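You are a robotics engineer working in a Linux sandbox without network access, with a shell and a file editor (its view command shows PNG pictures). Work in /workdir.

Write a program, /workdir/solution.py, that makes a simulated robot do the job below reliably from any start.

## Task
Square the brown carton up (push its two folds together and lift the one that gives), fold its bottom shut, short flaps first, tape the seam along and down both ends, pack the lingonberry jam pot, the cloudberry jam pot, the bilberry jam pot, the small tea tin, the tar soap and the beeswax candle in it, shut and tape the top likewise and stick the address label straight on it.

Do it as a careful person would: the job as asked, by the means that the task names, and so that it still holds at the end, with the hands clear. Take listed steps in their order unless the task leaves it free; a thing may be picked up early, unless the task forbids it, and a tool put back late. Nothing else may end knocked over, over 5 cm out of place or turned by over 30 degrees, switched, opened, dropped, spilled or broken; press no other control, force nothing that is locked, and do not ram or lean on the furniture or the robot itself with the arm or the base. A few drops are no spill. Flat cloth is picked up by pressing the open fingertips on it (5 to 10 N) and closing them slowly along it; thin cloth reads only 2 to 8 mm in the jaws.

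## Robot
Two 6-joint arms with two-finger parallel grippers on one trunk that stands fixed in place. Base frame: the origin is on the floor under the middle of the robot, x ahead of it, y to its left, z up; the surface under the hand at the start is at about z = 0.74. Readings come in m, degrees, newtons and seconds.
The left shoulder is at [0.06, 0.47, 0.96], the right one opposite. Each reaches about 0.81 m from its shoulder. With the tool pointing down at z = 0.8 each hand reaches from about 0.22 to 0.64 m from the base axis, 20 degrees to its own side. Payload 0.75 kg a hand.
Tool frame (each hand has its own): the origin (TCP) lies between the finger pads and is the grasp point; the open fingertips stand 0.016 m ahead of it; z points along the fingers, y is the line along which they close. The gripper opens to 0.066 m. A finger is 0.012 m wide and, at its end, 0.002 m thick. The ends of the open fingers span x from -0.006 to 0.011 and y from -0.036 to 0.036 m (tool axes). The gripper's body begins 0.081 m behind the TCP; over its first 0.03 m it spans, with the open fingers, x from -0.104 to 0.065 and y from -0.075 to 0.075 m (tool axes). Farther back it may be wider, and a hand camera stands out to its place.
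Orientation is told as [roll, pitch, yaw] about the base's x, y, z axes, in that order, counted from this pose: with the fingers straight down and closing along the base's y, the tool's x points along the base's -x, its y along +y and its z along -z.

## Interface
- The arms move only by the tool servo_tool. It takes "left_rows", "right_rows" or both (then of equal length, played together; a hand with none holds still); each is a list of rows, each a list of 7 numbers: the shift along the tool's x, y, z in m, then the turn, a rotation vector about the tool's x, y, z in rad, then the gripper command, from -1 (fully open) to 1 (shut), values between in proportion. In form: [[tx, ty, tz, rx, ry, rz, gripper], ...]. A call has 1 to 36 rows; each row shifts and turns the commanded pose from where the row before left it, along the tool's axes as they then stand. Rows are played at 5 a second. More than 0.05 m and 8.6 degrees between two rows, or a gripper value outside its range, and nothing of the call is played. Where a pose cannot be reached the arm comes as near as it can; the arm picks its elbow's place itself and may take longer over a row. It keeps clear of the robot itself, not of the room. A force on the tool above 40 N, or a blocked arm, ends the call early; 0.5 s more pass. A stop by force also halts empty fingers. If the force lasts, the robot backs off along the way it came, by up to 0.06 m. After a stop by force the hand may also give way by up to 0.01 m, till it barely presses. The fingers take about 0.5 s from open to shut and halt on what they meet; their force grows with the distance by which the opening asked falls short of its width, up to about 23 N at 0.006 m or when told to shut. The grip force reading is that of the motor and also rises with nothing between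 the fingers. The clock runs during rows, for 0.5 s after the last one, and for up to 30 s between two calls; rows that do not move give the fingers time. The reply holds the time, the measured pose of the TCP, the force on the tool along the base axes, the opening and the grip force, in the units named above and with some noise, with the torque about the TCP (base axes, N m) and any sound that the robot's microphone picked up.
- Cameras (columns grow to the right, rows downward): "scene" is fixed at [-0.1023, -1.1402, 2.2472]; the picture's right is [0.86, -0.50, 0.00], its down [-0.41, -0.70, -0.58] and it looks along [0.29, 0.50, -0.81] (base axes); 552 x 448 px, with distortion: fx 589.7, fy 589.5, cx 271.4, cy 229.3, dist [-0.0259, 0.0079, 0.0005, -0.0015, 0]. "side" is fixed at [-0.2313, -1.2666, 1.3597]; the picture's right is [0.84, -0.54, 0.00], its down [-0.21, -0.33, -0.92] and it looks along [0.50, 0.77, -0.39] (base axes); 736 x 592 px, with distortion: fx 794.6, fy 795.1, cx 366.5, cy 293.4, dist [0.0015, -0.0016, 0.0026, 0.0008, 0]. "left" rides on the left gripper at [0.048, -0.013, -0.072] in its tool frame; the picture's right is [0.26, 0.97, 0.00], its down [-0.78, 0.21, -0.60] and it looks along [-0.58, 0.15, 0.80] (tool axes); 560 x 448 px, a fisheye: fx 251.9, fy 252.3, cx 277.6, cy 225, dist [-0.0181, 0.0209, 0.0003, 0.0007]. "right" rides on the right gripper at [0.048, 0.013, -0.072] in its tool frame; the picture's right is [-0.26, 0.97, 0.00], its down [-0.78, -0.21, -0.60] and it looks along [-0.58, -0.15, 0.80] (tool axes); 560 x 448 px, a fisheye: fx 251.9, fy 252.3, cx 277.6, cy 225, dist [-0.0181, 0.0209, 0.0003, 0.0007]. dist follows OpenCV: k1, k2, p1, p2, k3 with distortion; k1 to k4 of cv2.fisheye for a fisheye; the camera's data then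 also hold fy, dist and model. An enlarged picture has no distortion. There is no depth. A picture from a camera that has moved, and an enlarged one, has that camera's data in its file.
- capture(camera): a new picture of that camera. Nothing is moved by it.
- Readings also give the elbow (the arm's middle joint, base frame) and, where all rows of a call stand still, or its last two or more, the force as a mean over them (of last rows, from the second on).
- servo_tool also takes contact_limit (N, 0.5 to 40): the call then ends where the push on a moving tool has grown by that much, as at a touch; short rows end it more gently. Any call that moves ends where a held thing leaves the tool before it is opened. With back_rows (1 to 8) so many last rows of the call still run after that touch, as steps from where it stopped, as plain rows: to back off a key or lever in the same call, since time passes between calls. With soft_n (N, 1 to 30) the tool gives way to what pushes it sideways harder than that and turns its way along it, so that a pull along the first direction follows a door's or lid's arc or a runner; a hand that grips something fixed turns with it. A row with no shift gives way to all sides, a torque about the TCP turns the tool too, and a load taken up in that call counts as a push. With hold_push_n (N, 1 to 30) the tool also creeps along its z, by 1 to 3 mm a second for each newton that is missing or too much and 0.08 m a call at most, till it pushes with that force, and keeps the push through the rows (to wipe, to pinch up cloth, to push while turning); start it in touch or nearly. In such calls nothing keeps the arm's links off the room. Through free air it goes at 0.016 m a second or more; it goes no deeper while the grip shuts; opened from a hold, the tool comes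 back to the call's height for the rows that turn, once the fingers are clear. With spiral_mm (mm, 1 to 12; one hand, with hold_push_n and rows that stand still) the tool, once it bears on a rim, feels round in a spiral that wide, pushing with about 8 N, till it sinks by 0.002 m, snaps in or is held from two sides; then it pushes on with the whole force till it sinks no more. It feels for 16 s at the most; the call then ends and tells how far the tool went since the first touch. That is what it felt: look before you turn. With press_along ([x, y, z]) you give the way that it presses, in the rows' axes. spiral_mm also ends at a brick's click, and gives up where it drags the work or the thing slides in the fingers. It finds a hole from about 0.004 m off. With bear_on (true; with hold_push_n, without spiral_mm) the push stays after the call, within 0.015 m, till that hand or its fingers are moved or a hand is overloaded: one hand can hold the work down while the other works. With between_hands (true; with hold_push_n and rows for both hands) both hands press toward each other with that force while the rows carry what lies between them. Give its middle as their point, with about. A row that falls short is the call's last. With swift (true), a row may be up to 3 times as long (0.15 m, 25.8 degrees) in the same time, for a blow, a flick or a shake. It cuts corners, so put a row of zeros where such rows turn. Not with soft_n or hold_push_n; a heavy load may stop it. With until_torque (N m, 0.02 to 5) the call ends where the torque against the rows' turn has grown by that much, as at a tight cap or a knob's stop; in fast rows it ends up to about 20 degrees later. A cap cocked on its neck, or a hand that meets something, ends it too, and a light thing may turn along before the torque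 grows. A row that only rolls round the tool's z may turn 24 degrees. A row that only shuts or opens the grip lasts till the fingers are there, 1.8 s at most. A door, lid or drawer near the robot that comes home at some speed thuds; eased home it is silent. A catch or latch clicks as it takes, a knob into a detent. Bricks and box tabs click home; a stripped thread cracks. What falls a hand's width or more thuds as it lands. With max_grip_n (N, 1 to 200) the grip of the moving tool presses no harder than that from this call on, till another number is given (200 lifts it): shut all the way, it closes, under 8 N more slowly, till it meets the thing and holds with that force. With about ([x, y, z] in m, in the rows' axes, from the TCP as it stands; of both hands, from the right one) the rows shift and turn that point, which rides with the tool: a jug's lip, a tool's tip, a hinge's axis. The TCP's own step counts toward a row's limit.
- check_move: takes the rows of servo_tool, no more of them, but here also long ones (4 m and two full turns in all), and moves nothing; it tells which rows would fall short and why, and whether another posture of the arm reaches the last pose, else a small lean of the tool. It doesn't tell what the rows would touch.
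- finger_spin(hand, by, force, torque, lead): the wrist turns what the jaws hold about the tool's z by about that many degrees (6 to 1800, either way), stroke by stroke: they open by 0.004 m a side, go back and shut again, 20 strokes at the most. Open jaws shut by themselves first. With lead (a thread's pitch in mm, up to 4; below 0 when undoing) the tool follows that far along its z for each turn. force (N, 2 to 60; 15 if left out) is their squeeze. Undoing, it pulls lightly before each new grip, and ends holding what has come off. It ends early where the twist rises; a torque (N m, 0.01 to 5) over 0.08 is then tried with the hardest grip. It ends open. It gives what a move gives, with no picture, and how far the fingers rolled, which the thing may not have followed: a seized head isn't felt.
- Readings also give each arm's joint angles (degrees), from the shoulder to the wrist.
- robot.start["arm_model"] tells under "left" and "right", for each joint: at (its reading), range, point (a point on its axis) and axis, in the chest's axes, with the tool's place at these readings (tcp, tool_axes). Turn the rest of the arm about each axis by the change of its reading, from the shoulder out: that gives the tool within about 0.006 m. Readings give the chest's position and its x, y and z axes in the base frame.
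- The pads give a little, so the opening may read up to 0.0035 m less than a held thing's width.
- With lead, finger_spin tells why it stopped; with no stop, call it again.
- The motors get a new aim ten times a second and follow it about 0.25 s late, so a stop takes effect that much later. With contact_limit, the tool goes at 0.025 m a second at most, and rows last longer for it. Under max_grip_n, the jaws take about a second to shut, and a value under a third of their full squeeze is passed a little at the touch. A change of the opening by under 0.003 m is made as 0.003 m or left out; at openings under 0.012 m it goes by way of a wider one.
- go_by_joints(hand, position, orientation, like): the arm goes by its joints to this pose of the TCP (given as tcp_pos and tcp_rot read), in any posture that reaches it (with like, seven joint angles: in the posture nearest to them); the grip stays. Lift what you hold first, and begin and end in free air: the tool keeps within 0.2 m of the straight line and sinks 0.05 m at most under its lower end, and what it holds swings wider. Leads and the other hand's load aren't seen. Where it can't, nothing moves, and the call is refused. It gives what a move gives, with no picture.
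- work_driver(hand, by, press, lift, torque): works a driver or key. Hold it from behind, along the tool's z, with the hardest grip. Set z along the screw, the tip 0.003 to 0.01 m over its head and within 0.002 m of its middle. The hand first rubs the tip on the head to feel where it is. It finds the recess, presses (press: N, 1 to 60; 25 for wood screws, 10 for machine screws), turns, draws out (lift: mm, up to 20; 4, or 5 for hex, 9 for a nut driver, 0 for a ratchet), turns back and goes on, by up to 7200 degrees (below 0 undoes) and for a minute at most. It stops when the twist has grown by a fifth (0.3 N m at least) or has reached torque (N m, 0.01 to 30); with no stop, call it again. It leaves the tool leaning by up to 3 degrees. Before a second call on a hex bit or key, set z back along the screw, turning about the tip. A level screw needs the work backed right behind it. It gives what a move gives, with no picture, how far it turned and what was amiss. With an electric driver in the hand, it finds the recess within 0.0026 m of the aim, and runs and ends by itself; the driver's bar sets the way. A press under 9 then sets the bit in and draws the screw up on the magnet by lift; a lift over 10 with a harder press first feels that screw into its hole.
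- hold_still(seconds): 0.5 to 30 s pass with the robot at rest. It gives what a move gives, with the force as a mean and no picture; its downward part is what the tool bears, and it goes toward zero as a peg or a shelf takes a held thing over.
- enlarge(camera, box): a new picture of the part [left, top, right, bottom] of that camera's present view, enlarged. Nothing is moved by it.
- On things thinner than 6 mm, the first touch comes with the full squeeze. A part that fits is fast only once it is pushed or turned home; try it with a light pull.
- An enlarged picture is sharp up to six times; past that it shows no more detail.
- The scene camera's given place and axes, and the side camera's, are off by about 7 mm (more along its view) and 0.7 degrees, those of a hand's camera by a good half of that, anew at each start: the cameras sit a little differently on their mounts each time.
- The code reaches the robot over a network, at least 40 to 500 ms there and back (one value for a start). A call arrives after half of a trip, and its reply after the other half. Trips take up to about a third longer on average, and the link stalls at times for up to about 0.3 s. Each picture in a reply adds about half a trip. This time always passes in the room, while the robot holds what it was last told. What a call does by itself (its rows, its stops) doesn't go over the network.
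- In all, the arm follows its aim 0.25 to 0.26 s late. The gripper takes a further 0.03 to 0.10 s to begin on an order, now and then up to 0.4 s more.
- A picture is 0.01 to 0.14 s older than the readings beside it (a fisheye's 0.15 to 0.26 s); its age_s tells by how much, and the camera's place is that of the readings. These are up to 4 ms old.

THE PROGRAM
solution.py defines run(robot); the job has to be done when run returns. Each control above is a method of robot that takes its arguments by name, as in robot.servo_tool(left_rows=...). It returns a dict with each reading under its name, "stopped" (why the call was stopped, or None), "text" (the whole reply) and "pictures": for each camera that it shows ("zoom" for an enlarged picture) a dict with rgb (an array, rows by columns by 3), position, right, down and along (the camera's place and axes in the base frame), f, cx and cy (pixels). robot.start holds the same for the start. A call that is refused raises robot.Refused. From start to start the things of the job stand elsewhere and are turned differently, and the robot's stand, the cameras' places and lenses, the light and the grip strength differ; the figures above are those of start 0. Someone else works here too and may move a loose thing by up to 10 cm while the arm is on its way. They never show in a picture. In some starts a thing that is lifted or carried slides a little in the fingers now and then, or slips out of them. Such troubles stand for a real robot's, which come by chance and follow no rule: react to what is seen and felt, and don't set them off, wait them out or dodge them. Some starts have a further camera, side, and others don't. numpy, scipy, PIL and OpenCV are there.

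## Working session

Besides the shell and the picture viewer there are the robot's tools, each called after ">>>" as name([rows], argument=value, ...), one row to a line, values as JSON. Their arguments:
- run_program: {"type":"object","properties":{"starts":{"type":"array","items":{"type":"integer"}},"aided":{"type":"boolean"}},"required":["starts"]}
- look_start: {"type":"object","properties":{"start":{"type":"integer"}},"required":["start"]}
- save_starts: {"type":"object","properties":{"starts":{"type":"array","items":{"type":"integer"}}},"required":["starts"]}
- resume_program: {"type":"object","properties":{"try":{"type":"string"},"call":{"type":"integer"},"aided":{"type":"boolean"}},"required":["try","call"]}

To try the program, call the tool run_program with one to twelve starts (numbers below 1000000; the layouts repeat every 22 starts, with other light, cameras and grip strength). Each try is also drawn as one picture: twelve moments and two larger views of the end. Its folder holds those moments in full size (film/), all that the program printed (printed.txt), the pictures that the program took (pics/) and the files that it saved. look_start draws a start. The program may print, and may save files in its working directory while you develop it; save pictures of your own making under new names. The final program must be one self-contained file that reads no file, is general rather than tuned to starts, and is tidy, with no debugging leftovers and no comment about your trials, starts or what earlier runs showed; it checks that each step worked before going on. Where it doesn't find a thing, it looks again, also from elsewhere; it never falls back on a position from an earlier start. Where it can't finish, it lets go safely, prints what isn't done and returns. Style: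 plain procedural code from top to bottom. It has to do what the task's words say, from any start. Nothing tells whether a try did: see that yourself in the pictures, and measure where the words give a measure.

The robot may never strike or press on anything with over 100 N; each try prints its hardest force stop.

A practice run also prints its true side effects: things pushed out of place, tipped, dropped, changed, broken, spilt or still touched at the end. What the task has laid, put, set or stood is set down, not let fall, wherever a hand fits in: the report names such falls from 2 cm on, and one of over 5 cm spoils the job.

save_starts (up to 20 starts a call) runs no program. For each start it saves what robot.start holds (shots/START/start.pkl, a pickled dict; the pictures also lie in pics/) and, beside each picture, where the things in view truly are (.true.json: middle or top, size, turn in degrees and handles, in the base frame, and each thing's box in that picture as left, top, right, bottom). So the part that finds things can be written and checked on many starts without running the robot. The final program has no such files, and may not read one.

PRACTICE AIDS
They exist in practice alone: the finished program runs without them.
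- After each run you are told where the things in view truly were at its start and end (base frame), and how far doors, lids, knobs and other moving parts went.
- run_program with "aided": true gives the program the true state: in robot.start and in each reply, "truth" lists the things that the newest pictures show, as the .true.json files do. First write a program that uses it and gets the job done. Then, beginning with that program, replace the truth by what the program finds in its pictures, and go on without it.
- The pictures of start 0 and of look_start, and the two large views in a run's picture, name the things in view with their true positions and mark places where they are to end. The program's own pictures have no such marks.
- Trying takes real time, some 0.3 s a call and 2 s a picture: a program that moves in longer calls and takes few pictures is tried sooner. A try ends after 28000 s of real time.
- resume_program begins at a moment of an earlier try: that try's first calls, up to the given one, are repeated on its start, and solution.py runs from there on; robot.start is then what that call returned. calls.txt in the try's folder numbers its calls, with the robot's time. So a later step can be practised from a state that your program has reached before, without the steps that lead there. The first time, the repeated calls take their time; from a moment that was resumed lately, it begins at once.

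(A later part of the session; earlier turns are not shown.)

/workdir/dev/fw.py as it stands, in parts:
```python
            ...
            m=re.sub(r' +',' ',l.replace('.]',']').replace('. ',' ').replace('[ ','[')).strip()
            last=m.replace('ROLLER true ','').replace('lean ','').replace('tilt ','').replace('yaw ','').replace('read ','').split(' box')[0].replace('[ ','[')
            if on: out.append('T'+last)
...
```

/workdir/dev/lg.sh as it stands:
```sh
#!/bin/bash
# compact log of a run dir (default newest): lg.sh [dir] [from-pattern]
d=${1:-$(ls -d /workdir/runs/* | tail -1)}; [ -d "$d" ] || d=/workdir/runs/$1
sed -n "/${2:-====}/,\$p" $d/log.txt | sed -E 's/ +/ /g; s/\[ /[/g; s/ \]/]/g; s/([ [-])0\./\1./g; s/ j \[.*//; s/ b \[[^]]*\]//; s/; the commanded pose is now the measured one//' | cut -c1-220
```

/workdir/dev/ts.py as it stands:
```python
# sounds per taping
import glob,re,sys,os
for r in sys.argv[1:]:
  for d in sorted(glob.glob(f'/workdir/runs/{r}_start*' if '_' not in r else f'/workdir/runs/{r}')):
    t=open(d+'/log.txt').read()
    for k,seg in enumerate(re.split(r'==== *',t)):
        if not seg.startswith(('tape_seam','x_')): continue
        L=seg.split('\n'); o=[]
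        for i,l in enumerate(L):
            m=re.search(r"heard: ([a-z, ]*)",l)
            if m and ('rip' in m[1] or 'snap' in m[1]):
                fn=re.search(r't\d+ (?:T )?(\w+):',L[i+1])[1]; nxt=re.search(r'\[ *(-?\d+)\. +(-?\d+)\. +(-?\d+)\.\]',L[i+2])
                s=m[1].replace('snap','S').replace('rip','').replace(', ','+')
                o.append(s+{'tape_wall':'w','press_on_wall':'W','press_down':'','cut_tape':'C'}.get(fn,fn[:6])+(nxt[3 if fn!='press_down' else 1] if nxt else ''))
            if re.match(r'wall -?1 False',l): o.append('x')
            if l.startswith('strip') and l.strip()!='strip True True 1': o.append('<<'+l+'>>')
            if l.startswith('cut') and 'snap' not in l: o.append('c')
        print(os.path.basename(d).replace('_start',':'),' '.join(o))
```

>>> run_program(starts=[106,110,114,122,131,133,134,135,137,139], aided=true)

```text
start 106: the program ran to its end; ended at 1730 s after 912 calls; force stops 0; side effects: none; picture: runs/124_start106/film.png
truly, at the start (base frame, m): lingonberry jam pot middle [0.42, 0.288, 0.771], turned 4.0 degrees; brown carton inside top [0.458, -0.125, 0.818], turned -90.0 degrees; cloudberry jam pot middle [0.563, 0.017, 0.771], turned -25.0 degrees; bilberry jam pot middle [0.456, 0.163, 0.771], turned 16.0 degrees; small tea tin middle [0.453, 0.034, 0.774], turned 106.0 degrees; tar soap middle [0.547, 0.107, 0.753], turned 64.0 degrees; beeswax candle middle [0.331, 0.109, 0.769], turned 136.0 degrees; address label middle [0.655, 0.13, 0.815], turned -90.0 degrees; brown carton left bottom flap middle [0.418, -0.095, 0.748], turned to 0.0 degrees (shut 90.0, open 0.0); brown carton front bottom flap middle [0.414, -0.125, 0.742], turned to 0.0 degrees (shut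 90.0, open 0.0); brown carton back bottom flap middle [0.414, -0.275, 0.751], turned to 0.0 degrees (shut 90.0, open 0.0); brown carton left wall middle [0.5, -0.095, 0.748], turned to 2.0 degrees (shut 90.0, open 0.0); brown carton right bottom flap middle [0.417, -0.305, 0.744], turned to -0.0 degrees (shut 90.0, open 0.0); brown carton back wall middle [0.5, -0.275, 0.751], turned to 178.0 degrees (shut 90.0, open 0.0); brown carton right wall middle [0.5, -0.305, 0.744], turned to 2.0 degrees (shut 90.0, open 0.0); label feeder middle [0.681, 0.13, 0.777], turned -90.0 degrees
truly, at the end (base frame, m): brown carton middle [0.403, -0.016, 0.79], turned -5.0 degrees; lingonberry jam pot middle [0.459, -0.136, 0.779], turned -168.0 degrees; brown carton inside top [0.396, -0.093, 0.748], turned -5.0 degrees; cloudberry jam pot middle [0.32, -0.12, 0.779], turned 30.0 degrees; bilberry jam pot middle [0.463, -0.064, 0.779], turned 69.0 degrees; small tea tin middle [0.322, -0.053, 0.781], turned -141.0 degrees; tar soap middle [0.395, -0.061, 0.756], turned 84.0 degrees; beeswax candle middle [0.391, -0.127, 0.772], turned 129.0 degrees; address label middle [0.401, -0.091, 0.841], turned -95.0 degrees; red tape gun middle [0.531, -0.542, 0.769], turned 12.0 degrees; brown carton back wall middle [0.396, -0.17, 0.79], turned to 92.5 degrees (shut 90.0, open 0.0); brown carton back top flap middle [0.399, -0.132, 0.838], turned to 90.3 degrees (shut 90.0, open 0.0); brown carton front top flap middle [0.4, -0.054, 0.838], turned to 90.2 degrees (shut 90.0, open 0.0); brown carton right top flap middle [0.468, -0.101, 0.834], turned to 90.0 degrees (shut 90.0, open 0.0); brown carton left top flap middle [0.331, -0.085, 0.834], turned to 90.0 degrees (shut 90.0,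 open 0.0)
truly, parts that move: brown carton left bottom flap turns from 90 (shut) to 0 (open) degrees: 0 at the start, 0 to 104.8 on the way, 89.7 at the end; brown carton front bottom flap turns from 90 (shut) to 0 (open) degrees: 0 at the start, -1.1 to 90.3 on the way, 90 at the end; brown carton back bottom flap turns from 90 (shut) to 0 (open) degrees: 0 at the start, -7 to 90.3 on the way, 90 at the end; brown carton left wall turns from 90 (shut) to 0 (open) degrees: 2 at the start, 2 to 100 on the way, 87.5 at the end; brown carton right bottom flap turns from 90 (shut) to 0 (open) degrees: -0 at the start, -0.1 to 111 on the way, 89.7 at the end; brown carton back wall turns from 90 (shut) to 0 (open) degrees: 178 at the start, 45 to 178 on the way, 92.5 at the end; brown carton right wall turns from 90 (shut) to 0 (open) degrees: 2 at the start, 2 to 135 on the way, 87.5 at the end; brown carton right top flap turns from 90 (shut) to 0 (open) degrees: -0 at the start, -0 to 103.4 on the way, 90 at the end

start 110: the program ran to its end; ended at 825 s after 463 calls; force stops 0; side effects: none; picture: runs/124_start110/film.png
truly, at the start (base frame, m): brown carton middle [0.508, -0.404, 0.742], turned -84.0 degrees; lingonberry jam pot middle [0.489, -0.037, 0.771], turned 61.0 degrees; brown carton inside top [0.466, -0.408, 0.818], turned -84.0 degrees; cloudberry jam pot middle [0.441, 0.077, 0.771], turned 95.0 degrees; bilberry jam pot middle [0.554, -0.177, 0.771], turned 4.0 degrees; small tea tin middle [0.429, -0.203, 0.774], turned 118.0 degrees; tar soap middle [0.326, 0.108, 0.753], turned 143.0 degrees; beeswax candle middle [0.387, -0.046, 0.769], turned 60.0 degrees; address label middle [0.599, -0.046, 0.815],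 turned -94.0 degrees; brown carton left bottom flap middle [0.423, -0.383, 0.748], turned to 0.0 degrees (shut 90.0, open 0.0); brown carton front bottom flap middle [0.422, -0.413, 0.742], turned to 0.0 degrees (shut 90.0, open 0.0); brown carton left wall middle [0.505, -0.374, 0.748], turned to 2.0 degrees (shut 90.0, open 0.0); brown carton back bottom flap middle [0.437, -0.562, 0.751], turned to 0.0 degrees (shut 90.0, open 0.0); brown carton right bottom flap middle [0.444, -0.592, 0.744], turned to -0.0 degrees (shut 90.0, open 0.0); brown carton back wall middle [0.523, -0.553, 0.751], turned to 178.0 degrees (shut 90.0, open 0.0); brown carton left top flap middle [0.587, -0.366, 0.748], turned to 0.0 degrees (shut 90.0, open 0.0)
truly, at the end (base frame, m): brown carton middle [0.32, -0.043, 0.864], turned -179.0 degrees; lingonberry jam pot middle [0.358, -0.918, 0.771], turned 46.0 degrees; brown carton inside top [0.322, -0.12, 0.906], turned -179.0 degrees; cloudberry jam pot middle [0.536, 0.102, 0.771], turned 109.0 degrees; bilberry jam pot middle [0.319, -0.711, 0.771], turned 19.0 degrees; small tea tin middle [0.311, -0.848, 0.774], turned 177.0 degrees; tar soap middle [0.467, -0.881, 0.753], turned 34.0 degrees; beeswax candle middle [0.305, -0.623, 0.769], turned 67.0 degrees; address label middle [0.599, -0.046, 0.815], turned -94.0 degrees; brown carton back wall middle [0.318, -0.197, 0.864], turned to 92.4 degrees (shut 90.0, open 0.0); brown carton back bottom flap middle [0.317, -0.159, 0.912], turned to 90.3 degrees (shut 90.0, open 0.0); brown carton left bottom flap middle [0.388, -0.117, 0.908], turned to 90.0 degrees (shut 90.0, open 0.0); brown carton right bottom flap middle [0.251, -0.123, 0.908], turned to 90.0 degrees (shut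 90.0, open 0.0); brown carton back top flap middle [0.318, -0.193, 0.778], turned to 5.2 degrees (shut 90.0, open 0.0); brown carton left wall middle [0.426, -0.118, 0.864], turned to 87.6 degrees (shut 90.0, open 0.0); brown carton front bottom flap middle [0.321, -0.081, 0.912], turned to 90.3 degrees (shut 90.0, open 0.0)
truly, parts that move: brown carton left bottom flap turns from 90 (shut) to 0 (open) degrees: 0 at the start, 0 to 107.8 on the way, 90 at the end; brown carton front bottom flap turns from 90 (shut) to 0 (open) degrees: 0 at the start, -1.8 to 90.3 on the way, 90.3 at the end; brown carton left wall turns from 90 (shut) to 0 (open) degrees: 2 at the start, 2 to 135 on the way, 87.6 at the end; brown carton back bottom flap turns from 90 (shut) to 0 (open) degrees: 0 at the start, -4.3 to 90.3 on the way, 90.3 at the end; brown carton right bottom flap turns from 90 (shut) to 0 (open) degrees: -0 at the start, -0 to 111.3 on the way, 90 at the end; brown carton back wall turns from 90 (shut) to 0 (open) degrees: 178 at the start, 45 to 178 on the way, 92.4 at the end; brown carton left top flap turns from 90 (shut) to 0 (open) degrees: 0 at the start, 0 to 0.1 on the way, 0.1 at the end; brown carton back top flap turns from 90 (shut) to 0 (open) degrees: 0 at the start, -2.2 to 6.4 on the way, 5.2 at the end
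GAVE UP tape_seam the tape does not take on the seam

start 114: the program ran to its end; ended at 1815 s after 892 calls; force stops 0; side effects: none; picture: runs/124_start114/film.png
truly, at the start (base frame, m): brown carton middle [0.429, -0.24, 0.742], turned -86.0 degrees; lingonberry jam pot middle [0.429, 0.048, 0.771], turned 14.0 degrees; brown carton inside top [0.387, -0.243, 0.818], turned -86.0 degrees; cloudberry jam pot middle [0.343, 0.161, 0.771], turned -66.0 degrees; bilberry jam pot middle [0.479, 0.16, 0.771], turned 138.0 degrees; small tea tin middle [0.445, 0.278, 0.774], turned 19.0 degrees; tar soap middle [0.314, 0.086, 0.753], turned -7.0 degrees; beeswax candle middle [0.415, -0.06, 0.769], turned -37.0 degrees; address label middle [0.545, 0.032, 0.815], turned -110.0 degrees; brown carton left bottom flap middle [0.345, -0.215, 0.748], turned to 0.0 degrees (shut 90.0, open 0.0); brown carton front bottom flap middle [0.343, -0.245, 0.742], turned to 0.0 degrees (shut 90.0, open 0.0); brown carton left wall middle [0.427, -0.21, 0.748], turned to 2.0 degrees (shut 90.0, open 0.0); brown carton back bottom flap middle [0.353, -0.395, 0.751], turned to 0.0 degrees (shut 90.0, open 0.0); brown carton left top flap middle [0.509, -0.205, 0.748], turned to 0.0 degrees (shut 90.0, open 0.0); label feeder middle [0.57, 0.023, 0.777], turned -110.0 degrees; brown carton back wall middle [0.439, -0.39, 0.751], turned to 178.0 degrees (shut 90.0, open 0.0)
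truly, at the end (base frame, m): brown carton middle [0.359, -0.041, 0.79], turned -5.0 degrees; lingonberry jam pot middle [0.414, -0.155, 0.779], turned -100.0 degrees; brown carton inside top [0.353, -0.118, 0.748], turned -5.0 degrees; cloudberry jam pot middle [0.281, -0.148, 0.779], turned 93.0 degrees; bilberry jam pot middle [0.422, -0.096, 0.779], turned -167.0 degrees; small tea tin middle [0.28, -0.083, 0.781], turned 92.0 degrees; tar soap middle [0.354, -0.087, 0.756], turned 85.0 degrees; beeswax candle middle [0.346, -0.153, 0.772], turned -107.0 degrees; address label middle [0.359, -0.115, 0.84], turned -94.0 degrees; red tape gun middle [0.485, -0.608, 0.769], turned 9.0 degrees; brown carton back top flap middle [0.355, -0.157, 0.838], turned to 90.3 degrees (shut 90.0, open 0.0); brown carton back wall middle [0.352, -0.195, 0.79], turned to 92.2 degrees (shut 90.0, open 0.0); brown carton right top flap middle [0.424, -0.125, 0.834], turned to 90.0 degrees (shut 90.0, open 0.0); brown carton left top flap middle [0.287, -0.111, 0.834], turned to 90.0 degrees (shut 90.0, open 0.0); brown carton back bottom flap middle [0.355, -0.157, 0.742], turned to 90.0 degrees (shut 90.0, open 0.0); brown carton right wall middle [0.462, -0.126, 0.79], turned to 87.8 degrees (shut 90.0, open 0.0)
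truly, parts that move: brown carton left bottom flap turns from 90 (shut) to 0 (open) degrees: 0 at the start, 0 to 107 on the way, 89.7 at the end; brown carton front bottom flap turns from 90 (shut) to 0 (open) degrees: 0 at the start, -11.8 to 90.3 on the way, 90 at the end; brown carton left wall turns from 90 (shut) to 0 (open) degrees: 2 at the start, 2 to 98.7 on the way, 87.8 at the end; brown carton back bottom flap turns from 90 (shut) to 0 (open) degrees: 0 at the start, -5.4 to 90.3 on the way, 90 at the end; brown carton left top flap turns from 90 (shut) to 0 (open) degrees: 0 at the start, 0 to 107.7 on the way, 90 at the end; brown carton back wall turns from 90 (shut) to 0 (open) degrees: 178 at the start, 45 to 178 on the way, 92.2 at the end; brown carton right bottom flap turns from 90 (shut) to 0 (open) degrees: -0 at the start, -0 to 111 on the way, 89.7 at the end; brown carton right wall turns from 90 (shut) to 0 (open) degrees: 2 at the start, 2 to 135 on the way, 87.8 at the end

start 122: the program ran to its end; ended at 1827 s after 909 calls; force stops 0; side effects: none; picture: runs/124_start122/film.png
truly, at the start (base frame, m): brown carton middle [0.496, -0.14, 0.742], turned -109.0 degrees; lingonberry jam pot middle [0.539, 0.046, 0.771], turned 123.0 degrees; brown carton inside top [0.456, -0.126, 0.818], turned -109.0 degrees; cloudberry jam pot middle [0.525, 0.288, 0.771], turned 69.0 degrees; bilberry jam pot middle [0.454, 0.052, 0.771], turned -130.0 degrees; small tea tin middle [0.648, 0.26, 0.774], turned -132.0 degrees; tar soap middle [0.534, 0.144, 0.753], turned 32.0 degrees; beeswax candle middle [0.381, 0.239, 0.769], turned 56.0 degrees; address label middle [0.655, 0.13, 0.815], turned -90.0 degrees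; brown carton left bottom flap middle [0.428, -0.085, 0.748], turned to 0.0 degrees (shut 90.0, open 0.0); brown carton front bottom flap middle [0.415, -0.112, 0.742], turned to 0.0 degrees (shut 90.0, open 0.0); brown carton back bottom flap middle [0.365, -0.253, 0.751], turned to 0.0 degrees (shut 90.0, open 0.0); brown carton right bottom flap middle [0.359, -0.283, 0.744], turned to -0.0 degrees (shut 90.0, open 0.0); brown carton left wall middle [0.506, -0.112, 0.748], turned to 2.0 degrees (shut 90.0, open 0.0); brown carton back wall middle [0.447, -0.282, 0.751], turned to 178.0 degrees (shut 90.0, open 0.0); brown carton right wall middle [0.437, -0.31, 0.744], turned to 2.0 degrees (shut 90.0, open 0.0)
truly, at the end (base frame, m): brown carton middle [0.397, -0.021, 0.79], turned -7.0 degrees; lingonberry jam pot middle [0.45, -0.14, 0.779], turned 36.0 degrees; brown carton inside top [0.388, -0.097, 0.748], turned -7.0 degrees; cloudberry jam pot middle [0.319, -0.123, 0.779], turned -72.0 degrees; bilberry jam pot middle [0.46, -0.075, 0.779], turned 28.0 degrees; small tea tin middle [0.314, -0.058, 0.781], turned -93.0 degrees; tar soap middle [0.391, -0.064, 0.756], turned 85.0 degrees; beeswax candle middle [0.383, -0.133, 0.772], turned -30.0 degrees; address label middle [0.389, -0.096, 0.84], turned -96.0 degrees; red tape gun middle [0.549, -0.554, 0.769], turned 34.0 degrees; brown carton back wall middle [0.386, -0.174, 0.79], turned to 92.5 degrees (shut 90.0, open 0.0); brown carton back top flap middle [0.39, -0.136, 0.838], turned to 90.3 degrees (shut 90.0, open 0.0); brown carton front top flap middle [0.393, -0.059, 0.838], turned to 90.3 degrees (shut 90.0, open 0.0); brown carton right top flap middle [0.46, -0.107, 0.834], turned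 to 90.0 degrees (shut 90.0, open 0.0); brown carton left top flap middle [0.323, -0.088, 0.834], turned to 90.0 degrees (shut 90.0, open 0.0)
truly, parts that move: brown carton left bottom flap turns from 90 (shut) to 0 (open) degrees: 0 at the start, 0 to 107.8 on the way, 89.7 at the end; brown carton front bottom flap turns from 90 (shut) to 0 (open) degrees: 0 at the start, -1.5 to 90.3 on the way, 90 at the end; brown carton back bottom flap turns from 90 (shut) to 0 (open) degrees: 0 at the start, -5 to 90.3 on the way, 90 at the end; brown carton right bottom flap turns from 90 (shut) to 0 (open) degrees: -0 at the start, -0 to 111.4 on the way, 89.7 at the end; brown carton left wall turns from 90 (shut) to 0 (open) degrees: 2 at the start, 2 to 100.1 on the way, 87.5 at the end; brown carton back wall turns from 90 (shut) to 0 (open) degrees: 178 at the start, 45 to 178 on the way, 92.5 at the end; brown carton right wall turns from 90 (shut) to 0 (open) degrees: 2 at the start, 2 to 135 on the way, 87.5 at the end; brown carton right top flap turns from 90 (shut) to 0 (open) degrees: -0 at the start, -0.1 to 104.5 on the way, 90 at the end

start 131: the program ran to its end; ended at 1660 s after 831 calls; force stops 0; side effects: none; picture: runs/124_start131/film.png
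truly, at the start (base frame, m): brown carton middle [0.453, -0.323, 0.742], turned -95.0 degrees; lingonberry jam pot middle [0.545, -0.153, 0.771], turned -154.0 degrees; brown carton inside top [0.411, -0.319, 0.818], turned -95.0 degrees; cloudberry jam pot middle [0.313, -0.023, 0.771], turned 111.0 degrees; bilberry jam pot middle [0.513, 0.088, 0.771], turned -77.0 degrees; small tea tin middle [0.339, 0.143, 0.774], turned 101.0 degrees; tar soap middle [0.44, -0.042, 0.753], turned 4.0 degrees; beeswax candle middle [0.473, -0.118, 0.769], turned 84.0 degrees; address label middle [0.588, -0.028, 0.815], turned -88.0 degrees; label feeder middle [0.614, -0.027, 0.777], turned -88.0 degrees; brown carton back wall middle [0.44, -0.472, 0.751], turned to 178.0 degrees (shut 90.0, open 0.0); brown carton back bottom flap middle [0.354, -0.465, 0.751], turned to 0.0 degrees (shut 90.0, open 0.0); brown carton left wall middle [0.456, -0.293, 0.748], turned to 2.0 degrees (shut 90.0, open 0.0); brown carton front bottom flap middle [0.367, -0.315, 0.742], turned to 0.0 degrees (shut 90.0, open 0.0); brown carton left bottom flap middle [0.374, -0.286, 0.748], turned to 0.0 degrees (shut 90.0, open 0.0); brown carton right wall middle [0.438, -0.502, 0.744], turned to 2.0 degrees (shut 90.0, open 0.0)
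truly, at the end (base frame, m): brown carton middle [0.371, -0.186, 0.79], turned 1.0 degrees; lingonberry jam pot middle [0.438, -0.294, 0.779], turned -110.0 degrees; brown carton inside top [0.373, -0.263, 0.748], turned 1.0 degrees; cloudberry jam pot middle [0.302, -0.297, 0.779], turned -26.0 degrees; bilberry jam pot middle [0.441, -0.234, 0.779], turned -19.0 degrees; small tea tin middle [0.299, -0.235, 0.781], turned -45.0 degrees; tar soap middle [0.374, -0.233, 0.756], turned 92.0 degrees; beeswax candle middle [0.373, -0.295, 0.772], turned 54.0 degrees; address label middle [0.374, -0.259, 0.84], turned -89.0 degrees; brown carton back top flap middle [0.379, -0.301, 0.838], turned to 90.2 degrees (shut 90.0, open 0.0); brown carton back wall middle [0.38, -0.339, 0.79], turned to 92.5 degrees (shut 90.0, open 0.0); brown carton left top flap middle [0.307, -0.262, 0.834], turned to 89.9 degrees (shut 90.0, open 0.0); brown carton right top flap middle [0.444, -0.263, 0.834], turned to 89.9 degrees (shut 90.0, open 0.0); brown carton front top flap middle [0.372, -0.224, 0.838], turned to 89.8 degrees (shut 90.0, open 0.0); brown carton left wall middle [0.269, -0.264, 0.79], turned to 87.5 degrees (shut 90.0, open 0.0); brown carton back bottom flap middle [0.379, -0.301, 0.742], turned to 90.0 degrees (shut 90.0, open 0.0)
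truly, parts that move: brown carton back wall turns from 90 (shut) to 0 (open) degrees: 178 at the start, 45 to 178 on the way, 92.5 at the end; brown carton back bottom flap turns from 90 (shut) to 0 (open) degrees: 0 at the start, -5.8 to 90.3 on the way, 90 at the end; brown carton left wall turns from 90 (shut) to 0 (open) degrees: 2 at the start, 2 to 101.3 on the way, 87.5 at the end; brown carton front bottom flap turns from 90 (shut) to 0 (open) degrees: 0 at the start, -1.3 to 90.3 on the way, 90 at the end; brown carton left bottom flap turns from 90 (shut) to 0 (open) degrees: 0 at the start, 0 to 105.8 on the way, 89.7 at the end; brown carton right wall turns from 90 (shut) to 0 (open) degrees: 2 at the start, 2 to 135 on the way, 87.5 at the end; brown carton right bottom flap turns from 90 (shut) to 0 (open) degrees: -0 at the start, -0 to 110.6 on the way, 89.7 at the end; brown carton back top flap turns from 90 (shut) to 0 (open) degrees: 0 at the start, -8.8 to 90.3 on the way, 90.2 at the end

start 133: the program ran to its end; ended at 1722 s after 924 calls; force stops 0; side effects: none; picture: runs/124_start133/film.png
truly, at the start (base frame, m): lingonberry jam pot middle [0.496, -0.118, 0.771], turned -61.0 degrees; brown carton inside top [0.408, -0.275, 0.818], turned -90.0 degrees; cloudberry jam pot middle [0.36, 0.163, 0.771], turned -85.0 degrees; bilberry jam pot middle [0.488, 0.052, 0.771], turned -6.0 degrees; small tea tin middle [0.408, -0.104, 0.774], turned 112.0 degrees; tar soap middle [0.363, 0.079, 0.753], turned 65.0 degrees; beeswax candle middle [0.442, -0.015, 0.769], turned 81.0 degrees; address label middle [0.605, -0.02, 0.815], turned -90.0 degrees; brown carton back wall middle [0.45, -0.425, 0.751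], turned to 178.0 degrees (shut 90.0, open 0.0); brown carton back top flap middle [0.536, -0.425, 0.751], turned to 0.0 degrees (shut 90.0, open 0.0); brown carton right wall middle [0.45, -0.455, 0.744], turned to 2.0 degrees (shut 90.0, open 0.0); brown carton back bottom flap middle [0.363, -0.425, 0.751], turned to 0.0 degrees (shut 90.0, open 0.0); brown carton right top flap middle [0.532, -0.455, 0.744], turned to -0.0 degrees (shut 90.0, open 0.0); brown carton right bottom flap middle [0.367, -0.455, 0.744], turned to -0.0 degrees (shut 90.0, open 0.0); brown carton left wall middle [0.45, -0.245, 0.748], turned to 2.0 degrees (shut 90.0, open 0.0); brown carton front top flap middle [0.536, -0.275, 0.742], turned to 0.0 degrees (shut 90.0, open 0.0)
truly, at the end (base frame, m): brown carton middle [0.375, -0.187, 0.79], turned 0.0 degrees; lingonberry jam pot middle [0.445, -0.298, 0.779], turned -52.0 degrees; brown carton inside top [0.375, -0.264, 0.748], turned 0.0 degrees; cloudberry jam pot middle [0.304, -0.297, 0.779], turned 153.0 degrees; bilberry jam pot middle [0.442, -0.23, 0.779], turned 131.0 degrees; small tea tin middle [0.297, -0.227, 0.781], turned -99.0 degrees; tar soap middle [0.372, -0.226, 0.756], turned -91.0 degrees; beeswax candle middle [0.374, -0.295, 0.772], turned -25.0 degrees; address label middle [0.377, -0.257, 0.84], turned -90.0 degrees; brown carton back top flap middle [0.382, -0.302, 0.838], turned to 90.3 degrees (shut 90.0, open 0.0); brown carton back wall middle [0.382, -0.34, 0.79], turned to 92.5 degrees (shut 90.0, open 0.0); brown carton left top flap middle [0.31, -0.262, 0.834], turned to 89.9 degrees (shut 90.0, open 0.0); brown carton right top flap middle [0.447, -0.265, 0.834], turned to 89.9 degrees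 (shut 90.0, open 0.0); brown carton front top flap middle [0.375, -0.225, 0.838], turned to 90.2 degrees (shut 90.0, open 0.0); brown carton left wall middle [0.272, -0.264, 0.79], turned to 87.5 degrees (shut 90.0, open 0.0); brown carton back bottom flap middle [0.382, -0.302, 0.742], turned to 90.0 degrees (shut 90.0, open 0.0)
truly, parts that move: brown carton back wall turns from 90 (shut) to 0 (open) degrees: 178 at the start, 45 to 178 on the way, 92.5 at the end; brown carton back top flap turns from 90 (shut) to 0 (open) degrees: 0 at the start, -8.4 to 90.3 on the way, 90.3 at the end; brown carton right wall turns from 90 (shut) to 0 (open) degrees: 2 at the start, 2 to 135 on the way, 87.5 at the end; brown carton back bottom flap turns from 90 (shut) to 0 (open) degrees: 0 at the start, -4.8 to 90.3 on the way, 90 at the end; brown carton right top flap turns from 90 (shut) to 0 (open) degrees: -0 at the start, -0.1 to 104.3 on the way, 89.9 at the end; brown carton right bottom flap turns from 90 (shut) to 0 (open) degrees: -0 at the start, -0 to 110.7 on the way, 89.7 at the end; brown carton left wall turns from 90 (shut) to 0 (open) degrees: 2 at the start, 2 to 100.5 on the way, 87.5 at the end; brown carton front top flap turns from 90 (shut) to 0 (open) degrees: 0 at the start, -8.1 to 90.3 on the way, 90.2 at the end

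start 134: the program ran to its end; ended at 575 s after 327 calls; force stops 0; side effects: none; picture: runs/124_start134/film.png
truly, at the start (base frame, m): brown carton middle [0.341, -0.328, 0.742], turned -5.0 degrees; lingonberry jam pot middle [0.535, -0.13, 0.771], turned -99.0 degrees; brown carton inside top [0.338, -0.37, 0.818], turned -5.0 degrees; cloudberry jam pot middle [0.344, -0.113, 0.771], turned -146.0 degrees; bilberry jam pot middle [0.382, -0.026, 0.771], turned -110.0 degrees; small tea tin middle [0.3, 0.042, 0.774], turned 50.0 degrees; tar soap middle [0.398, 0.158, 0.753], turned 53.0 degrees; beeswax candle middle [0.415, 0.076, 0.769], turned -7.0 degrees; address label middle [0.51, -0.021, 0.815], turned -89.0 degrees; brown carton left top flap middle [0.318, -0.243, 0.748], turned to 0.0 degrees (shut 90.0, open 0.0); label feeder middle [0.536, -0.021, 0.777], turned -89.0 degrees; brown carton front top flap middle [0.348, -0.242, 0.742], turned to 0.0 degrees (shut 90.0, open 0.0); brown carton left wall middle [0.311, -0.325, 0.748], turned to 2.0 degrees (shut 90.0, open 0.0); brown carton left bottom flap middle [0.304, -0.407, 0.748], turned to 0.0 degrees (shut 90.0, open 0.0); brown carton front bottom flap middle [0.334, -0.414, 0.742], turned to 0.0 degrees (shut 90.0, open 0.0); brown carton back wall middle [0.49, -0.34, 0.751], turned to 178.0 degrees (shut 90.0, open 0.0)
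truly, at the end (base frame, m): lingonberry jam pot middle [0.501, -0.781, 0.764], turned -136.0 degrees; brown carton inside top [0.26, -0.134, 0.818], turned -100.0 degrees; cloudberry jam pot middle [0.303, -0.758, 0.771], turned -176.0 degrees; bilberry jam pot middle [0.405, -0.726, 0.771], turned -96.0 degrees; small tea tin middle [0.546, -0.689, 0.774], turned -10.0 degrees; tar soap middle [0.414, 0.205, 0.753], turned 51.0 degrees; beeswax candle middle [0.543, 0.164, 0.769], turned 8.0 degrees; address label middle [0.51, -0.021, 0.815], turned -89.0 degrees; red tape gun middle [0.414, -0.603, 0.769], turned 14.0 degrees; brown carton right top flap middle [0.351, -0.333, 0.744], turned to 0.0 degrees (shut 90.0, open 0.0); brown carton back top flap middle [0.36, -0.304, 0.751], turned to 0.3 degrees (shut 90.0, open 0.0); brown carton right wall middle [0.27, -0.318, 0.744], turned to 2.0 degrees (shut 90.0, open 0.0); brown carton back wall middle [0.275, -0.289, 0.751], turned to 178.0 degrees (shut 90.0, open 0.0); brown carton right bottom flap middle [0.189, -0.304, 0.744], turned to -0.1 degrees (shut 90.0, open 0.0); brown carton back bottom flap middle [0.19, -0.273, 0.751], turned to 0.3 degrees (shut 90.0, open 0.0); carton leaflet middle [0.719, -0.353, 0.873], turned -94.0 degrees
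truly, parts that move: brown carton left top flap turns from 90 (shut) to 0 (open) degrees: 0 at the start, 0 to 0.1 on the way, 0.1 at the end; brown carton front top flap turns from 90 (shut) to 0 (open) degrees: 0 at the start, 0 to 0.1 on the way, 0.1 at the end; brown carton left wall turns from 90 (shut) to 0 (open) degrees: 2 at the start, 2 to 2 on the way, 2 at the end; brown carton left bottom flap turns from 90 (shut) to 0 (open) degrees: 0 at the start, 0 to 0.3 on the way, 0.3 at the end; brown carton front bottom flap turns from 90 (shut) to 0 (open) degrees: 0 at the start, 0 to 0.1 on the way, 0 at the end; brown carton back wall turns from 90 (shut) to 0 (open) degrees: 178 at the start, 178 to 178 on the way, 178 at the end; brown carton back bottom flap turns from 90 (shut) to 0 (open) degrees: 0 at the start, 0 to 0.5 on the way, 0.3 at the end; brown carton right wall turns from 90 (shut) to 0 (open) degrees: 2 at the start, 2 to 2 on the way, 2 at the end
GAVE UP square_up the carton does not stay square

start 135: the program ran to its end; ended at 1500 s after 824 calls; force stops 0; side effects: none; picture: runs/124_start135/film.png
truly, at the start (base frame, m): brown carton middle [0.45, -0.275, 0.742], turned -90.0 degrees; lingonberry jam pot middle [0.488, 0.156, 0.771], turned -55.0 degrees; brown carton inside top [0.408, -0.275, 0.818], turned -90.0 degrees; cloudberry jam pot middle [0.369, -0.004, 0.771], turned 160.0 degrees; bilberry jam pot middle [0.458, -0.093, 0.771], turned 82.0 degrees; small tea tin middle [0.301, -0.117, 0.774], turned 110.0 degrees; tar soap middle [0.607, -0.183, 0.753], turned 93.0 degrees; beeswax candle middle [0.289, 0.017, 0.769], turned -17.0 degrees; address label middle [0.605, -0.02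, 0.815], turned -90.0 degrees; brown carton back bottom flap middle [0.364, -0.425, 0.751], turned to 0.0 degrees (shut 90.0, open 0.0); brown carton right bottom flap middle [0.368, -0.455, 0.744], turned to -0.0 degrees (shut 90.0, open 0.0); brown carton back wall middle [0.45, -0.425, 0.751], turned to 178.0 degrees (shut 90.0, open 0.0); brown carton right wall middle [0.45, -0.455, 0.744], turned to 2.0 degrees (shut 90.0, open 0.0); brown carton front bottom flap middle [0.364, -0.275, 0.742], turned to 0.0 degrees (shut 90.0, open 0.0); brown carton left bottom flap middle [0.368, -0.245, 0.748], turned to 0.0 degrees (shut 90.0, open 0.0); brown carton left wall middle [0.45, -0.245, 0.748], turned to 2.0 degrees (shut 90.0, open 0.0)
truly, at the end (base frame, m): brown carton middle [0.367, -0.188, 0.79], turned 1.0 degrees; lingonberry jam pot middle [0.441, -0.296, 0.779], turned 174.0 degrees; brown carton inside top [0.368, -0.265, 0.748], turned 1.0 degrees; cloudberry jam pot middle [0.298, -0.302, 0.779], turned 68.0 degrees; bilberry jam pot middle [0.433, -0.228, 0.779], turned -158.0 degrees; small tea tin middle [0.294, -0.233, 0.781], turned -72.0 degrees; tar soap middle [0.367, -0.233, 0.756], turned 91.0 degrees; beeswax candle middle [0.369, -0.295, 0.772], turned -48.0 degrees; address label middle [0.368, -0.26, 0.84], turned -90.0 degrees; brown carton back top flap middle [0.375, -0.303, 0.838], turned to 90.3 degrees (shut 90.0, open 0.0); brown carton back wall middle [0.376, -0.342, 0.79], turned to 92.5 degrees (shut 90.0, open 0.0); brown carton left top flap middle [0.303, -0.265, 0.834], turned to 90.0 degrees (shut 90.0, open 0.0); brown carton right top flap middle [0.44, -0.265, 0.834], turned to 90.0 degrees (shut 90.0, open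 0.0); brown carton front top flap middle [0.368, -0.226, 0.838], turned to 90.3 degrees (shut 90.0, open 0.0); brown carton left wall middle [0.265, -0.267, 0.79], turned to 87.5 degrees (shut 90.0, open 0.0); brown carton back bottom flap middle [0.375, -0.303, 0.742], turned to 90.0 degrees (shut 90.0, open 0.0)
truly, parts that move: brown carton back bottom flap turns from 90 (shut) to 0 (open) degrees: 0 at the start, -5.2 to 90.3 on the way, 90 at the end; brown carton right bottom flap turns from 90 (shut) to 0 (open) degrees: -0 at the start, -0 to 109.9 on the way, 89.7 at the end; brown carton back wall turns from 90 (shut) to 0 (open) degrees: 178 at the start, 45 to 178 on the way, 92.5 at the end; brown carton right wall turns from 90 (shut) to 0 (open) degrees: 2 at the start, 2 to 135 on the way, 87.5 at the end; brown carton front bottom flap turns from 90 (shut) to 0 (open) degrees: 0 at the start, -0.6 to 90.3 on the way, 90 at the end; brown carton left bottom flap turns from 90 (shut) to 0 (open) degrees: 0 at the start, 0 to 103.9 on the way, 89.7 at the end; brown carton left wall turns from 90 (shut) to 0 (open) degrees: 2 at the start, 2 to 100.7 on the way, 87.5 at the end; brown carton back top flap turns from 90 (shut) to 0 (open) degrees: 0 at the start, -9.6 to 90.3 on the way, 90.3 at the end

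start 137: the program ran to its end; ended at 1849 s after 891 calls; force stops 0; side effects: none; picture: runs/124_start137/film.png
truly, at the start (base frame, m): brown carton middle [0.456, -0.353, 0.742], turned -82.0 degrees; lingonberry jam pot middle [0.462, -0.162, 0.771], turned -124.0 degrees; brown carton inside top [0.414, -0.359, 0.818], turned -82.0 degrees; cloudberry jam pot middle [0.561, -0.165, 0.771], turned -90.0 degrees; bilberry jam pot middle [0.244, -0.092, 0.771], turned -14.0 degrees; small tea tin middle [0.365, -0.082, 0.774], turned -54.0 degrees; tar soap middle [0.44, -0.055, 0.753], turned 93.0 degrees; beeswax candle middle [0.272, -0.015, 0.769], turned -156.0 degrees; address label middle [0.544, -0.024, 0.815], turned -70.0 degrees; label feeder middle [0.568, -0.015, 0.777], turned -70.0 degrees; brown carton back bottom flap middle [0.39, -0.513, 0.751], turned to 0.0 degrees (shut 90.0, open 0.0); brown carton front bottom flap middle [0.37, -0.365, 0.742], turned to 0.0 degrees (shut 90.0, open 0.0); brown carton left bottom flap middle [0.37, -0.334, 0.748], turned to 0.0 degrees (shut 90.0, open 0.0); brown carton back wall middle [0.475, -0.502, 0.751], turned to 178.0 degrees (shut 90.0, open 0.0); brown carton left wall middle [0.452, -0.323, 0.748], turned to 2.0 degrees (shut 90.0, open 0.0); brown carton right bottom flap middle [0.398, -0.542, 0.744], turned to -0.0 degrees (shut 90.0, open 0.0)
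truly, at the end (base frame, m): brown carton middle [0.336, -0.187, 0.79], turned 1.0 degrees; lingonberry jam pot middle [0.403, -0.297, 0.779], turned 144.0 degrees; brown carton inside top [0.337, -0.263, 0.748], turned 1.0 degrees; cloudberry jam pot middle [0.272, -0.294, 0.779], turned 120.0 degrees; bilberry jam pot middle [0.41, -0.229, 0.779], turned -45.0 degrees; small tea tin middle [0.265, -0.229, 0.781], turned 54.0 degrees; tar soap middle [0.34, -0.229, 0.756], turned -90.0 degrees; beeswax candle middle [0.341, -0.29, 0.772], turned 40.0 degrees; address label middle [0.339, -0.264, 0.84], turned -90.0 degrees; brown carton back top flap middle [0.344, -0.302, 0.838], turned to 90.3 degrees (shut 90.0, open 0.0); brown carton back wall middle [0.345, -0.34, 0.79], turned to 92.6 degrees (shut 90.0, open 0.0); brown carton right top flap middle [0.409, -0.264, 0.834], turned to 90.0 degrees (shut 90.0, open 0.0); brown carton left top flap middle [0.272, -0.263, 0.834], turned to 90.0 degrees (shut 90.0, open 0.0); brown carton front top flap middle [0.337, -0.225, 0.838], turned to 90.2 degrees (shut 90.0, open 0.0); brown carton right wall middle [0.448, -0.262, 0.79], turned to 87.4 degrees (shut 90.0, open 0.0); brown carton back bottom flap middle [0.344, -0.302, 0.742], turned to 90.0 degrees (shut 90.0, open 0.0)
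truly, parts that move: brown carton back bottom flap turns from 90 (shut) to 0 (open) degrees: 0 at the start, -3.8 to 90.3 on the way, 90 at the end; brown carton front bottom flap turns from 90 (shut) to 0 (open) degrees: 0 at the start, -2.5 to 90.3 on the way, 90 at the end; brown carton left bottom flap turns from 90 (shut) to 0 (open) degrees: 0 at the start, 0 to 106.3 on the way, 89.7 at the end; brown carton back wall turns from 90 (shut) to 0 (open) degrees: 178 at the start, 45 to 178 on the way, 92.6 at the end; brown carton left wall turns from 90 (shut) to 0 (open) degrees: 2 at the start, 2 to 101 on the way, 87.4 at the end; brown carton right bottom flap turns from 90 (shut) to 0 (open) degrees: -0 at the start, -0 to 107.6 on the way, 89.7 at the end; brown carton right wall turns from 90 (shut) to 0 (open) degrees: 2 at the start, 2 to 135 on the way, 87.4 at the end; brown carton back top flap turns from 90 (shut) to 0 (open) degrees: 0 at the start, -10.6 to 90.3 on the way, 90.3 at the end

start 139: the program ran to its end; ended at 2022 s after 966 calls; force stops 0; side effects: none; picture: runs/124_start139/film.png
truly, at the start (base frame, m): brown carton middle [0.394, -0.416, 0.742], turned -92.0 degrees; lingonberry jam pot middle [0.465, -0.197, 0.771], turned 5.0 degrees; brown carton inside top [0.352, -0.414, 0.818], turned -92.0 degrees; cloudberry jam pot middle [0.6, -0.278, 0.771], turned -68.0 degrees; bilberry jam pot middle [0.453, 0.088, 0.771], turned -16.0 degrees; small tea tin middle [0.267, -0.016, 0.774], turned 75.0 degrees; tar soap middle [0.348, -0.15, 0.753], turned 77.0 degrees; beeswax candle middle [0.365, -0.012, 0.769], turned -91.0 degrees; address label middle [0.582, -0.068, 0.815], turned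 -108.0 degrees; brown carton left wall middle [0.396, -0.385, 0.748], turned to 2.0 degrees (shut 90.0, open 0.0); brown carton left bottom flap middle [0.313, -0.382, 0.748], turned to 0.0 degrees (shut 90.0, open 0.0); brown carton front bottom flap middle [0.308, -0.412, 0.742], turned to 0.0 degrees (shut 90.0, open 0.0); brown carton back wall middle [0.388, -0.565, 0.751], turned to 178.0 degrees (shut 90.0, open 0.0); brown carton back bottom flap middle [0.302, -0.562, 0.751], turned to 0.0 degrees (shut 90.0, open 0.0); brown carton left top flap middle [0.478, -0.389, 0.748], turned to 0.0 degrees (shut 90.0, open 0.0); brown carton front top flap middle [0.481, -0.419, 0.742], turned to 0.0 degrees (shut 90.0, open 0.0)
truly, at the end (base frame, m): brown carton middle [0.369, -0.19, 0.79], turned 1.0 degrees; lingonberry jam pot middle [0.445, -0.306, 0.779], turned -14.0 degrees; brown carton inside top [0.37, -0.266, 0.748], turned 1.0 degrees; cloudberry jam pot middle [0.297, -0.299, 0.779], turned -87.0 degrees; bilberry jam pot middle [0.438, -0.234, 0.779], turned 60.0 degrees; small tea tin middle [0.292, -0.234, 0.781], turned 137.0 degrees; tar soap middle [0.37, -0.236, 0.756], turned -88.0 degrees; beeswax candle middle [0.372, -0.307, 0.772], turned 118.0 degrees; address label middle [0.373, -0.274, 0.84], turned -90.0 degrees; brown carton back top flap middle [0.378, -0.305, 0.838], turned to 90.3 degrees (shut 90.0, open 0.0); brown carton back wall middle [0.378, -0.343, 0.79], turned to 92.5 degrees (shut 90.0, open 0.0); brown carton left top flap middle [0.305, -0.266, 0.834], turned to 90.0 degrees (shut 90.0, open 0.0); brown carton right top flap middle [0.442, -0.266, 0.834], turned to 90.0 degrees (shut 90.0, open 0.0); brown carton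 front top flap middle [0.37, -0.228, 0.838], turned to 90.3 degrees (shut 90.0, open 0.0); brown carton left wall middle [0.267, -0.269, 0.79], turned to 87.5 degrees (shut 90.0, open 0.0); brown carton back bottom flap middle [0.378, -0.305, 0.742], turned to 90.0 degrees (shut 90.0, open 0.0)
truly, parts that move: brown carton left wall turns from 90 (shut) to 0 (open) degrees: 2 at the start, 2 to 100.4 on the way, 87.5 at the end; brown carton left bottom flap turns from 90 (shut) to 0 (open) degrees: 0 at the start, 0 to 103.8 on the way, 89.7 at the end; brown carton front bottom flap turns from 90 (shut) to 0 (open) degrees: 0 at the start, -1.4 to 90.3 on the way, 90 at the end; brown carton back wall turns from 90 (shut) to 0 (open) degrees: 178 at the start, 45 to 178 on the way, 92.5 at the end; brown carton back bottom flap turns from 90 (shut) to 0 (open) degrees: 0 at the start, -4.1 to 90.3 on the way, 90 at the end; brown carton left top flap turns from 90 (shut) to 0 (open) degrees: 0 at the start, 0 to 108.5 on the way, 90 at the end; brown carton front top flap turns from 90 (shut) to 0 (open) degrees: 0 at the start, -7.7 to 90.3 on the way, 90.3 at the end; brown carton right wall turns from 90 (shut) to 0 (open) degrees: 2 at the start, 2 to 135 on the way, 87.5 at the end
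```

```bash
cd /workdir; cp -r src src_124; python3 dev/ts.py 124 | sed 's/roll_o/w/g'; bash dev/lg.sh 124_start134 '==== *square_up' | grep -vE "travel|look_at|park" | cut -c1-130 | tail -n +1 | grep -E "ERR|tube|flat|PUSH|push|@|GAVE|carton" | grep -v "^\[" | head -60
```

```text
124:106 W w w w 84 66 52 26 13 0 -25 -37 -55 -70 -94 x W w SC
124:106 W w w w 88 72 57 43 28 4 -9 -31 -45 -67 -80 -113 x W w S+w +SC <<strip True True 2>>
124:110 x W w w w 91 let_up Slet_go
124:114 W w w w 85 64 50 24 12 -13 -27 -39 -62 -72 -97 W w SC
124:114 W w w w 88 81 55 41 28 14 -9 -22 -46 -59 -82 -95 W w w SC
124:122 W w w w 86 80 53 40 27 3 -18 -24 -53 -65 -78 -101 W w w SC
124:122 x W w W 74 56 40 24 -4 -16 -29 -51 -64 -87 -100 -123 W w SC
124:131 W w w w 65 43 30 18 -9 -22 -46 -53 -81 -93 -105 W w SC
124:131 W w w w  67 53 27 14 -1 -26 -35 -60 -73 -96 -109 W w S+w C SC <<strip True True 2>>
124:133 x W w w w  64 50 24 12 -1 -22 -35 -60 -72 -97 x W w SC
124:133 W w w w 85 66 51 27 11 -12 -24 -48 -61 -72 -97 x W w S+w +SC <<strip True True 2>>
124:135 W W  78 51 37 24 11 -14 -26 -50 -62 -83 -96 W w w SC
124:135 W w w w w 85 65 39 26 12 -13 -23 -49 -61 -85 -96 W w w SC
124:137 W w w w 84 77 65 37 24 12 -13 -26 -46 -82 S+W w SC <<strip True False 2>> W w w w 82 62 48 22 8 -5 -25 -39 -64 -77 -99 W W SC
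124:137 W w w w 83 76 49 37 23 9 -15 -27 -51 -62 -87 -101 W w S+w SC <<strip True True 2>>
124:139 W w w 86 80 66 39 25 12 -14 -23 -46 -71 -85 -96 W x x SC <<strip True False 1>> W w w w 85 66 38 25 14 -13 -26 -49 -57 -76 -97 W w SC
124:139 W w w w 86 82 54 43 27 14 -12 -22 -47 -60 -82 -94 x W w S+w +SC <<strip True True 2>>
 flat None 0
 flat [.34 -.326 -4.593] .98
 ERR find_carton -1,+2,+0.4 wall 2/None at [.34 -.326] -5 cpu 0
 flat None 0
 flat [.348 -.157 -31.662] .98
 ERR find_carton -1,+3,+0.3 wall 2/2.0 at [.348 -.157] -32 cpu 0
 flat None 0
 flat [.324 -.085 -51.823] .98
 ERR find_carton -0,+3,+0.2 wall 2/2.0 at [.324 -.085] -52 cpu 0
 flat None 0
 flat [.311 -.122 -92.973] .91
 ERR find_carton +1,+2,+0.0 wall 2/2.0 at [.311 -.122] -93 cpu 0
 flat None 0
 flat [.31 -.181 -93.856] .89
 ERR find_carton +0,+2,+0.1 wall 2/2.0 at [.31 -.181] -94 cpu 0
 tube [.302 -.114 -101.873 10.29] .6
 ERR find_tube -5,+12,-1.9 wall 10/None at [.302 -.114] -102 cpu 2
 tube [.316 -.13 -99.383 2.212] .61
 ERR find_tube +12,+7,+0.6 wall 2/None at [.316 -.13] -99 cpu 2
 tube [.312 -.112 -100.148 3.585] .72
 ERR find_tube +7,+9,-1.1 wall 4/2.0 at [.312 -.112] -100 cpu 2
 tube [.311 -.134 -99.654 2.258] .67
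 ERR find_tube +9,+7,+0.3 wall 2/2.0 at [.311 -.134] -100 cpu 2
GAVE UP the carton does not stay square
```

```bash
cd /workdir && grep -E "ROLLER|^wall|top at|top found|heard" runs/124_start110/log.txt | sed -E 's/ +/ /g; s/\. / /g; s/\.\]/]/g; s/\[ /[/g; s/ROLLER true/T/; s/lean //; s/tilt //; s/yaw //; s/ read / /; s/ 0.74 ?\]/]/; s/.*heard: //' | tr '\n' '|' | cut -c1-2500
```

```text
 T [159 -18 -34] 12 94 -1 [147 12 -37] box [0.322 -0.125] -1.0| T [119 -21 -33] 8 94 2 [92 14 -31] box [0.322 -0.125] -1.0| T [119 -49 -32] 7 96 -2 [87 -21 -28] box [0.321 -0.126] -1.0| T [161 -52 -36] 12 94 1 [145 -21 -36] box [0.322 -0.126] -1.0|wall 1 False 8 0| T [162 13 -34] 12 94 1 [147 44 -34] box [0.322 -0.126] -1.0|rip']| T [122 13 -30] 9 95 -0 [103 43 -29] box [0.322 -0.126] -1.0|wall 1 True 8 0.032|rip']| T [121 10 -45] 7 95 -3 [98 46 -43] box [0.32 -0.125] 1.0|rip']|rip']| T [121 12 -5] 7 95 -3 [91 48 -2] box [0.318 -0.126] 1.0|wall at -0.016400639554859583 0.04780897019227507| T [110 23 11] 15 93 8 [86 57 11] box [0.32 -0.126] 1.0|rip']| top found 2 [91 43 9]| T [112 11 8] 15 94 7 [91 43 9] box [0.32 -0.126] 1.0| top at [93 34 0]| top at [86 35 1]| top at [73 38 -1]| top at [57 38 -4]| T [118 -8 4] 27 86 11 [57 38 -4] box [0.32 -0.126] 1.0|rip']| T [67 16 12] 6 91 0 [71 63 14] box [0.319 -0.126] 1.0| T [66 41 12] 7 91 2 [68 91 14] box [0.319 -0.126] 1.0| T [61 19 11] 7 90 5 [63 70 14] box [0.319 -0.126] 1.0| T [61 63 12] 7 90 2 [61 115 14] box [0.319 -0.126] 2.0|snap']|
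```

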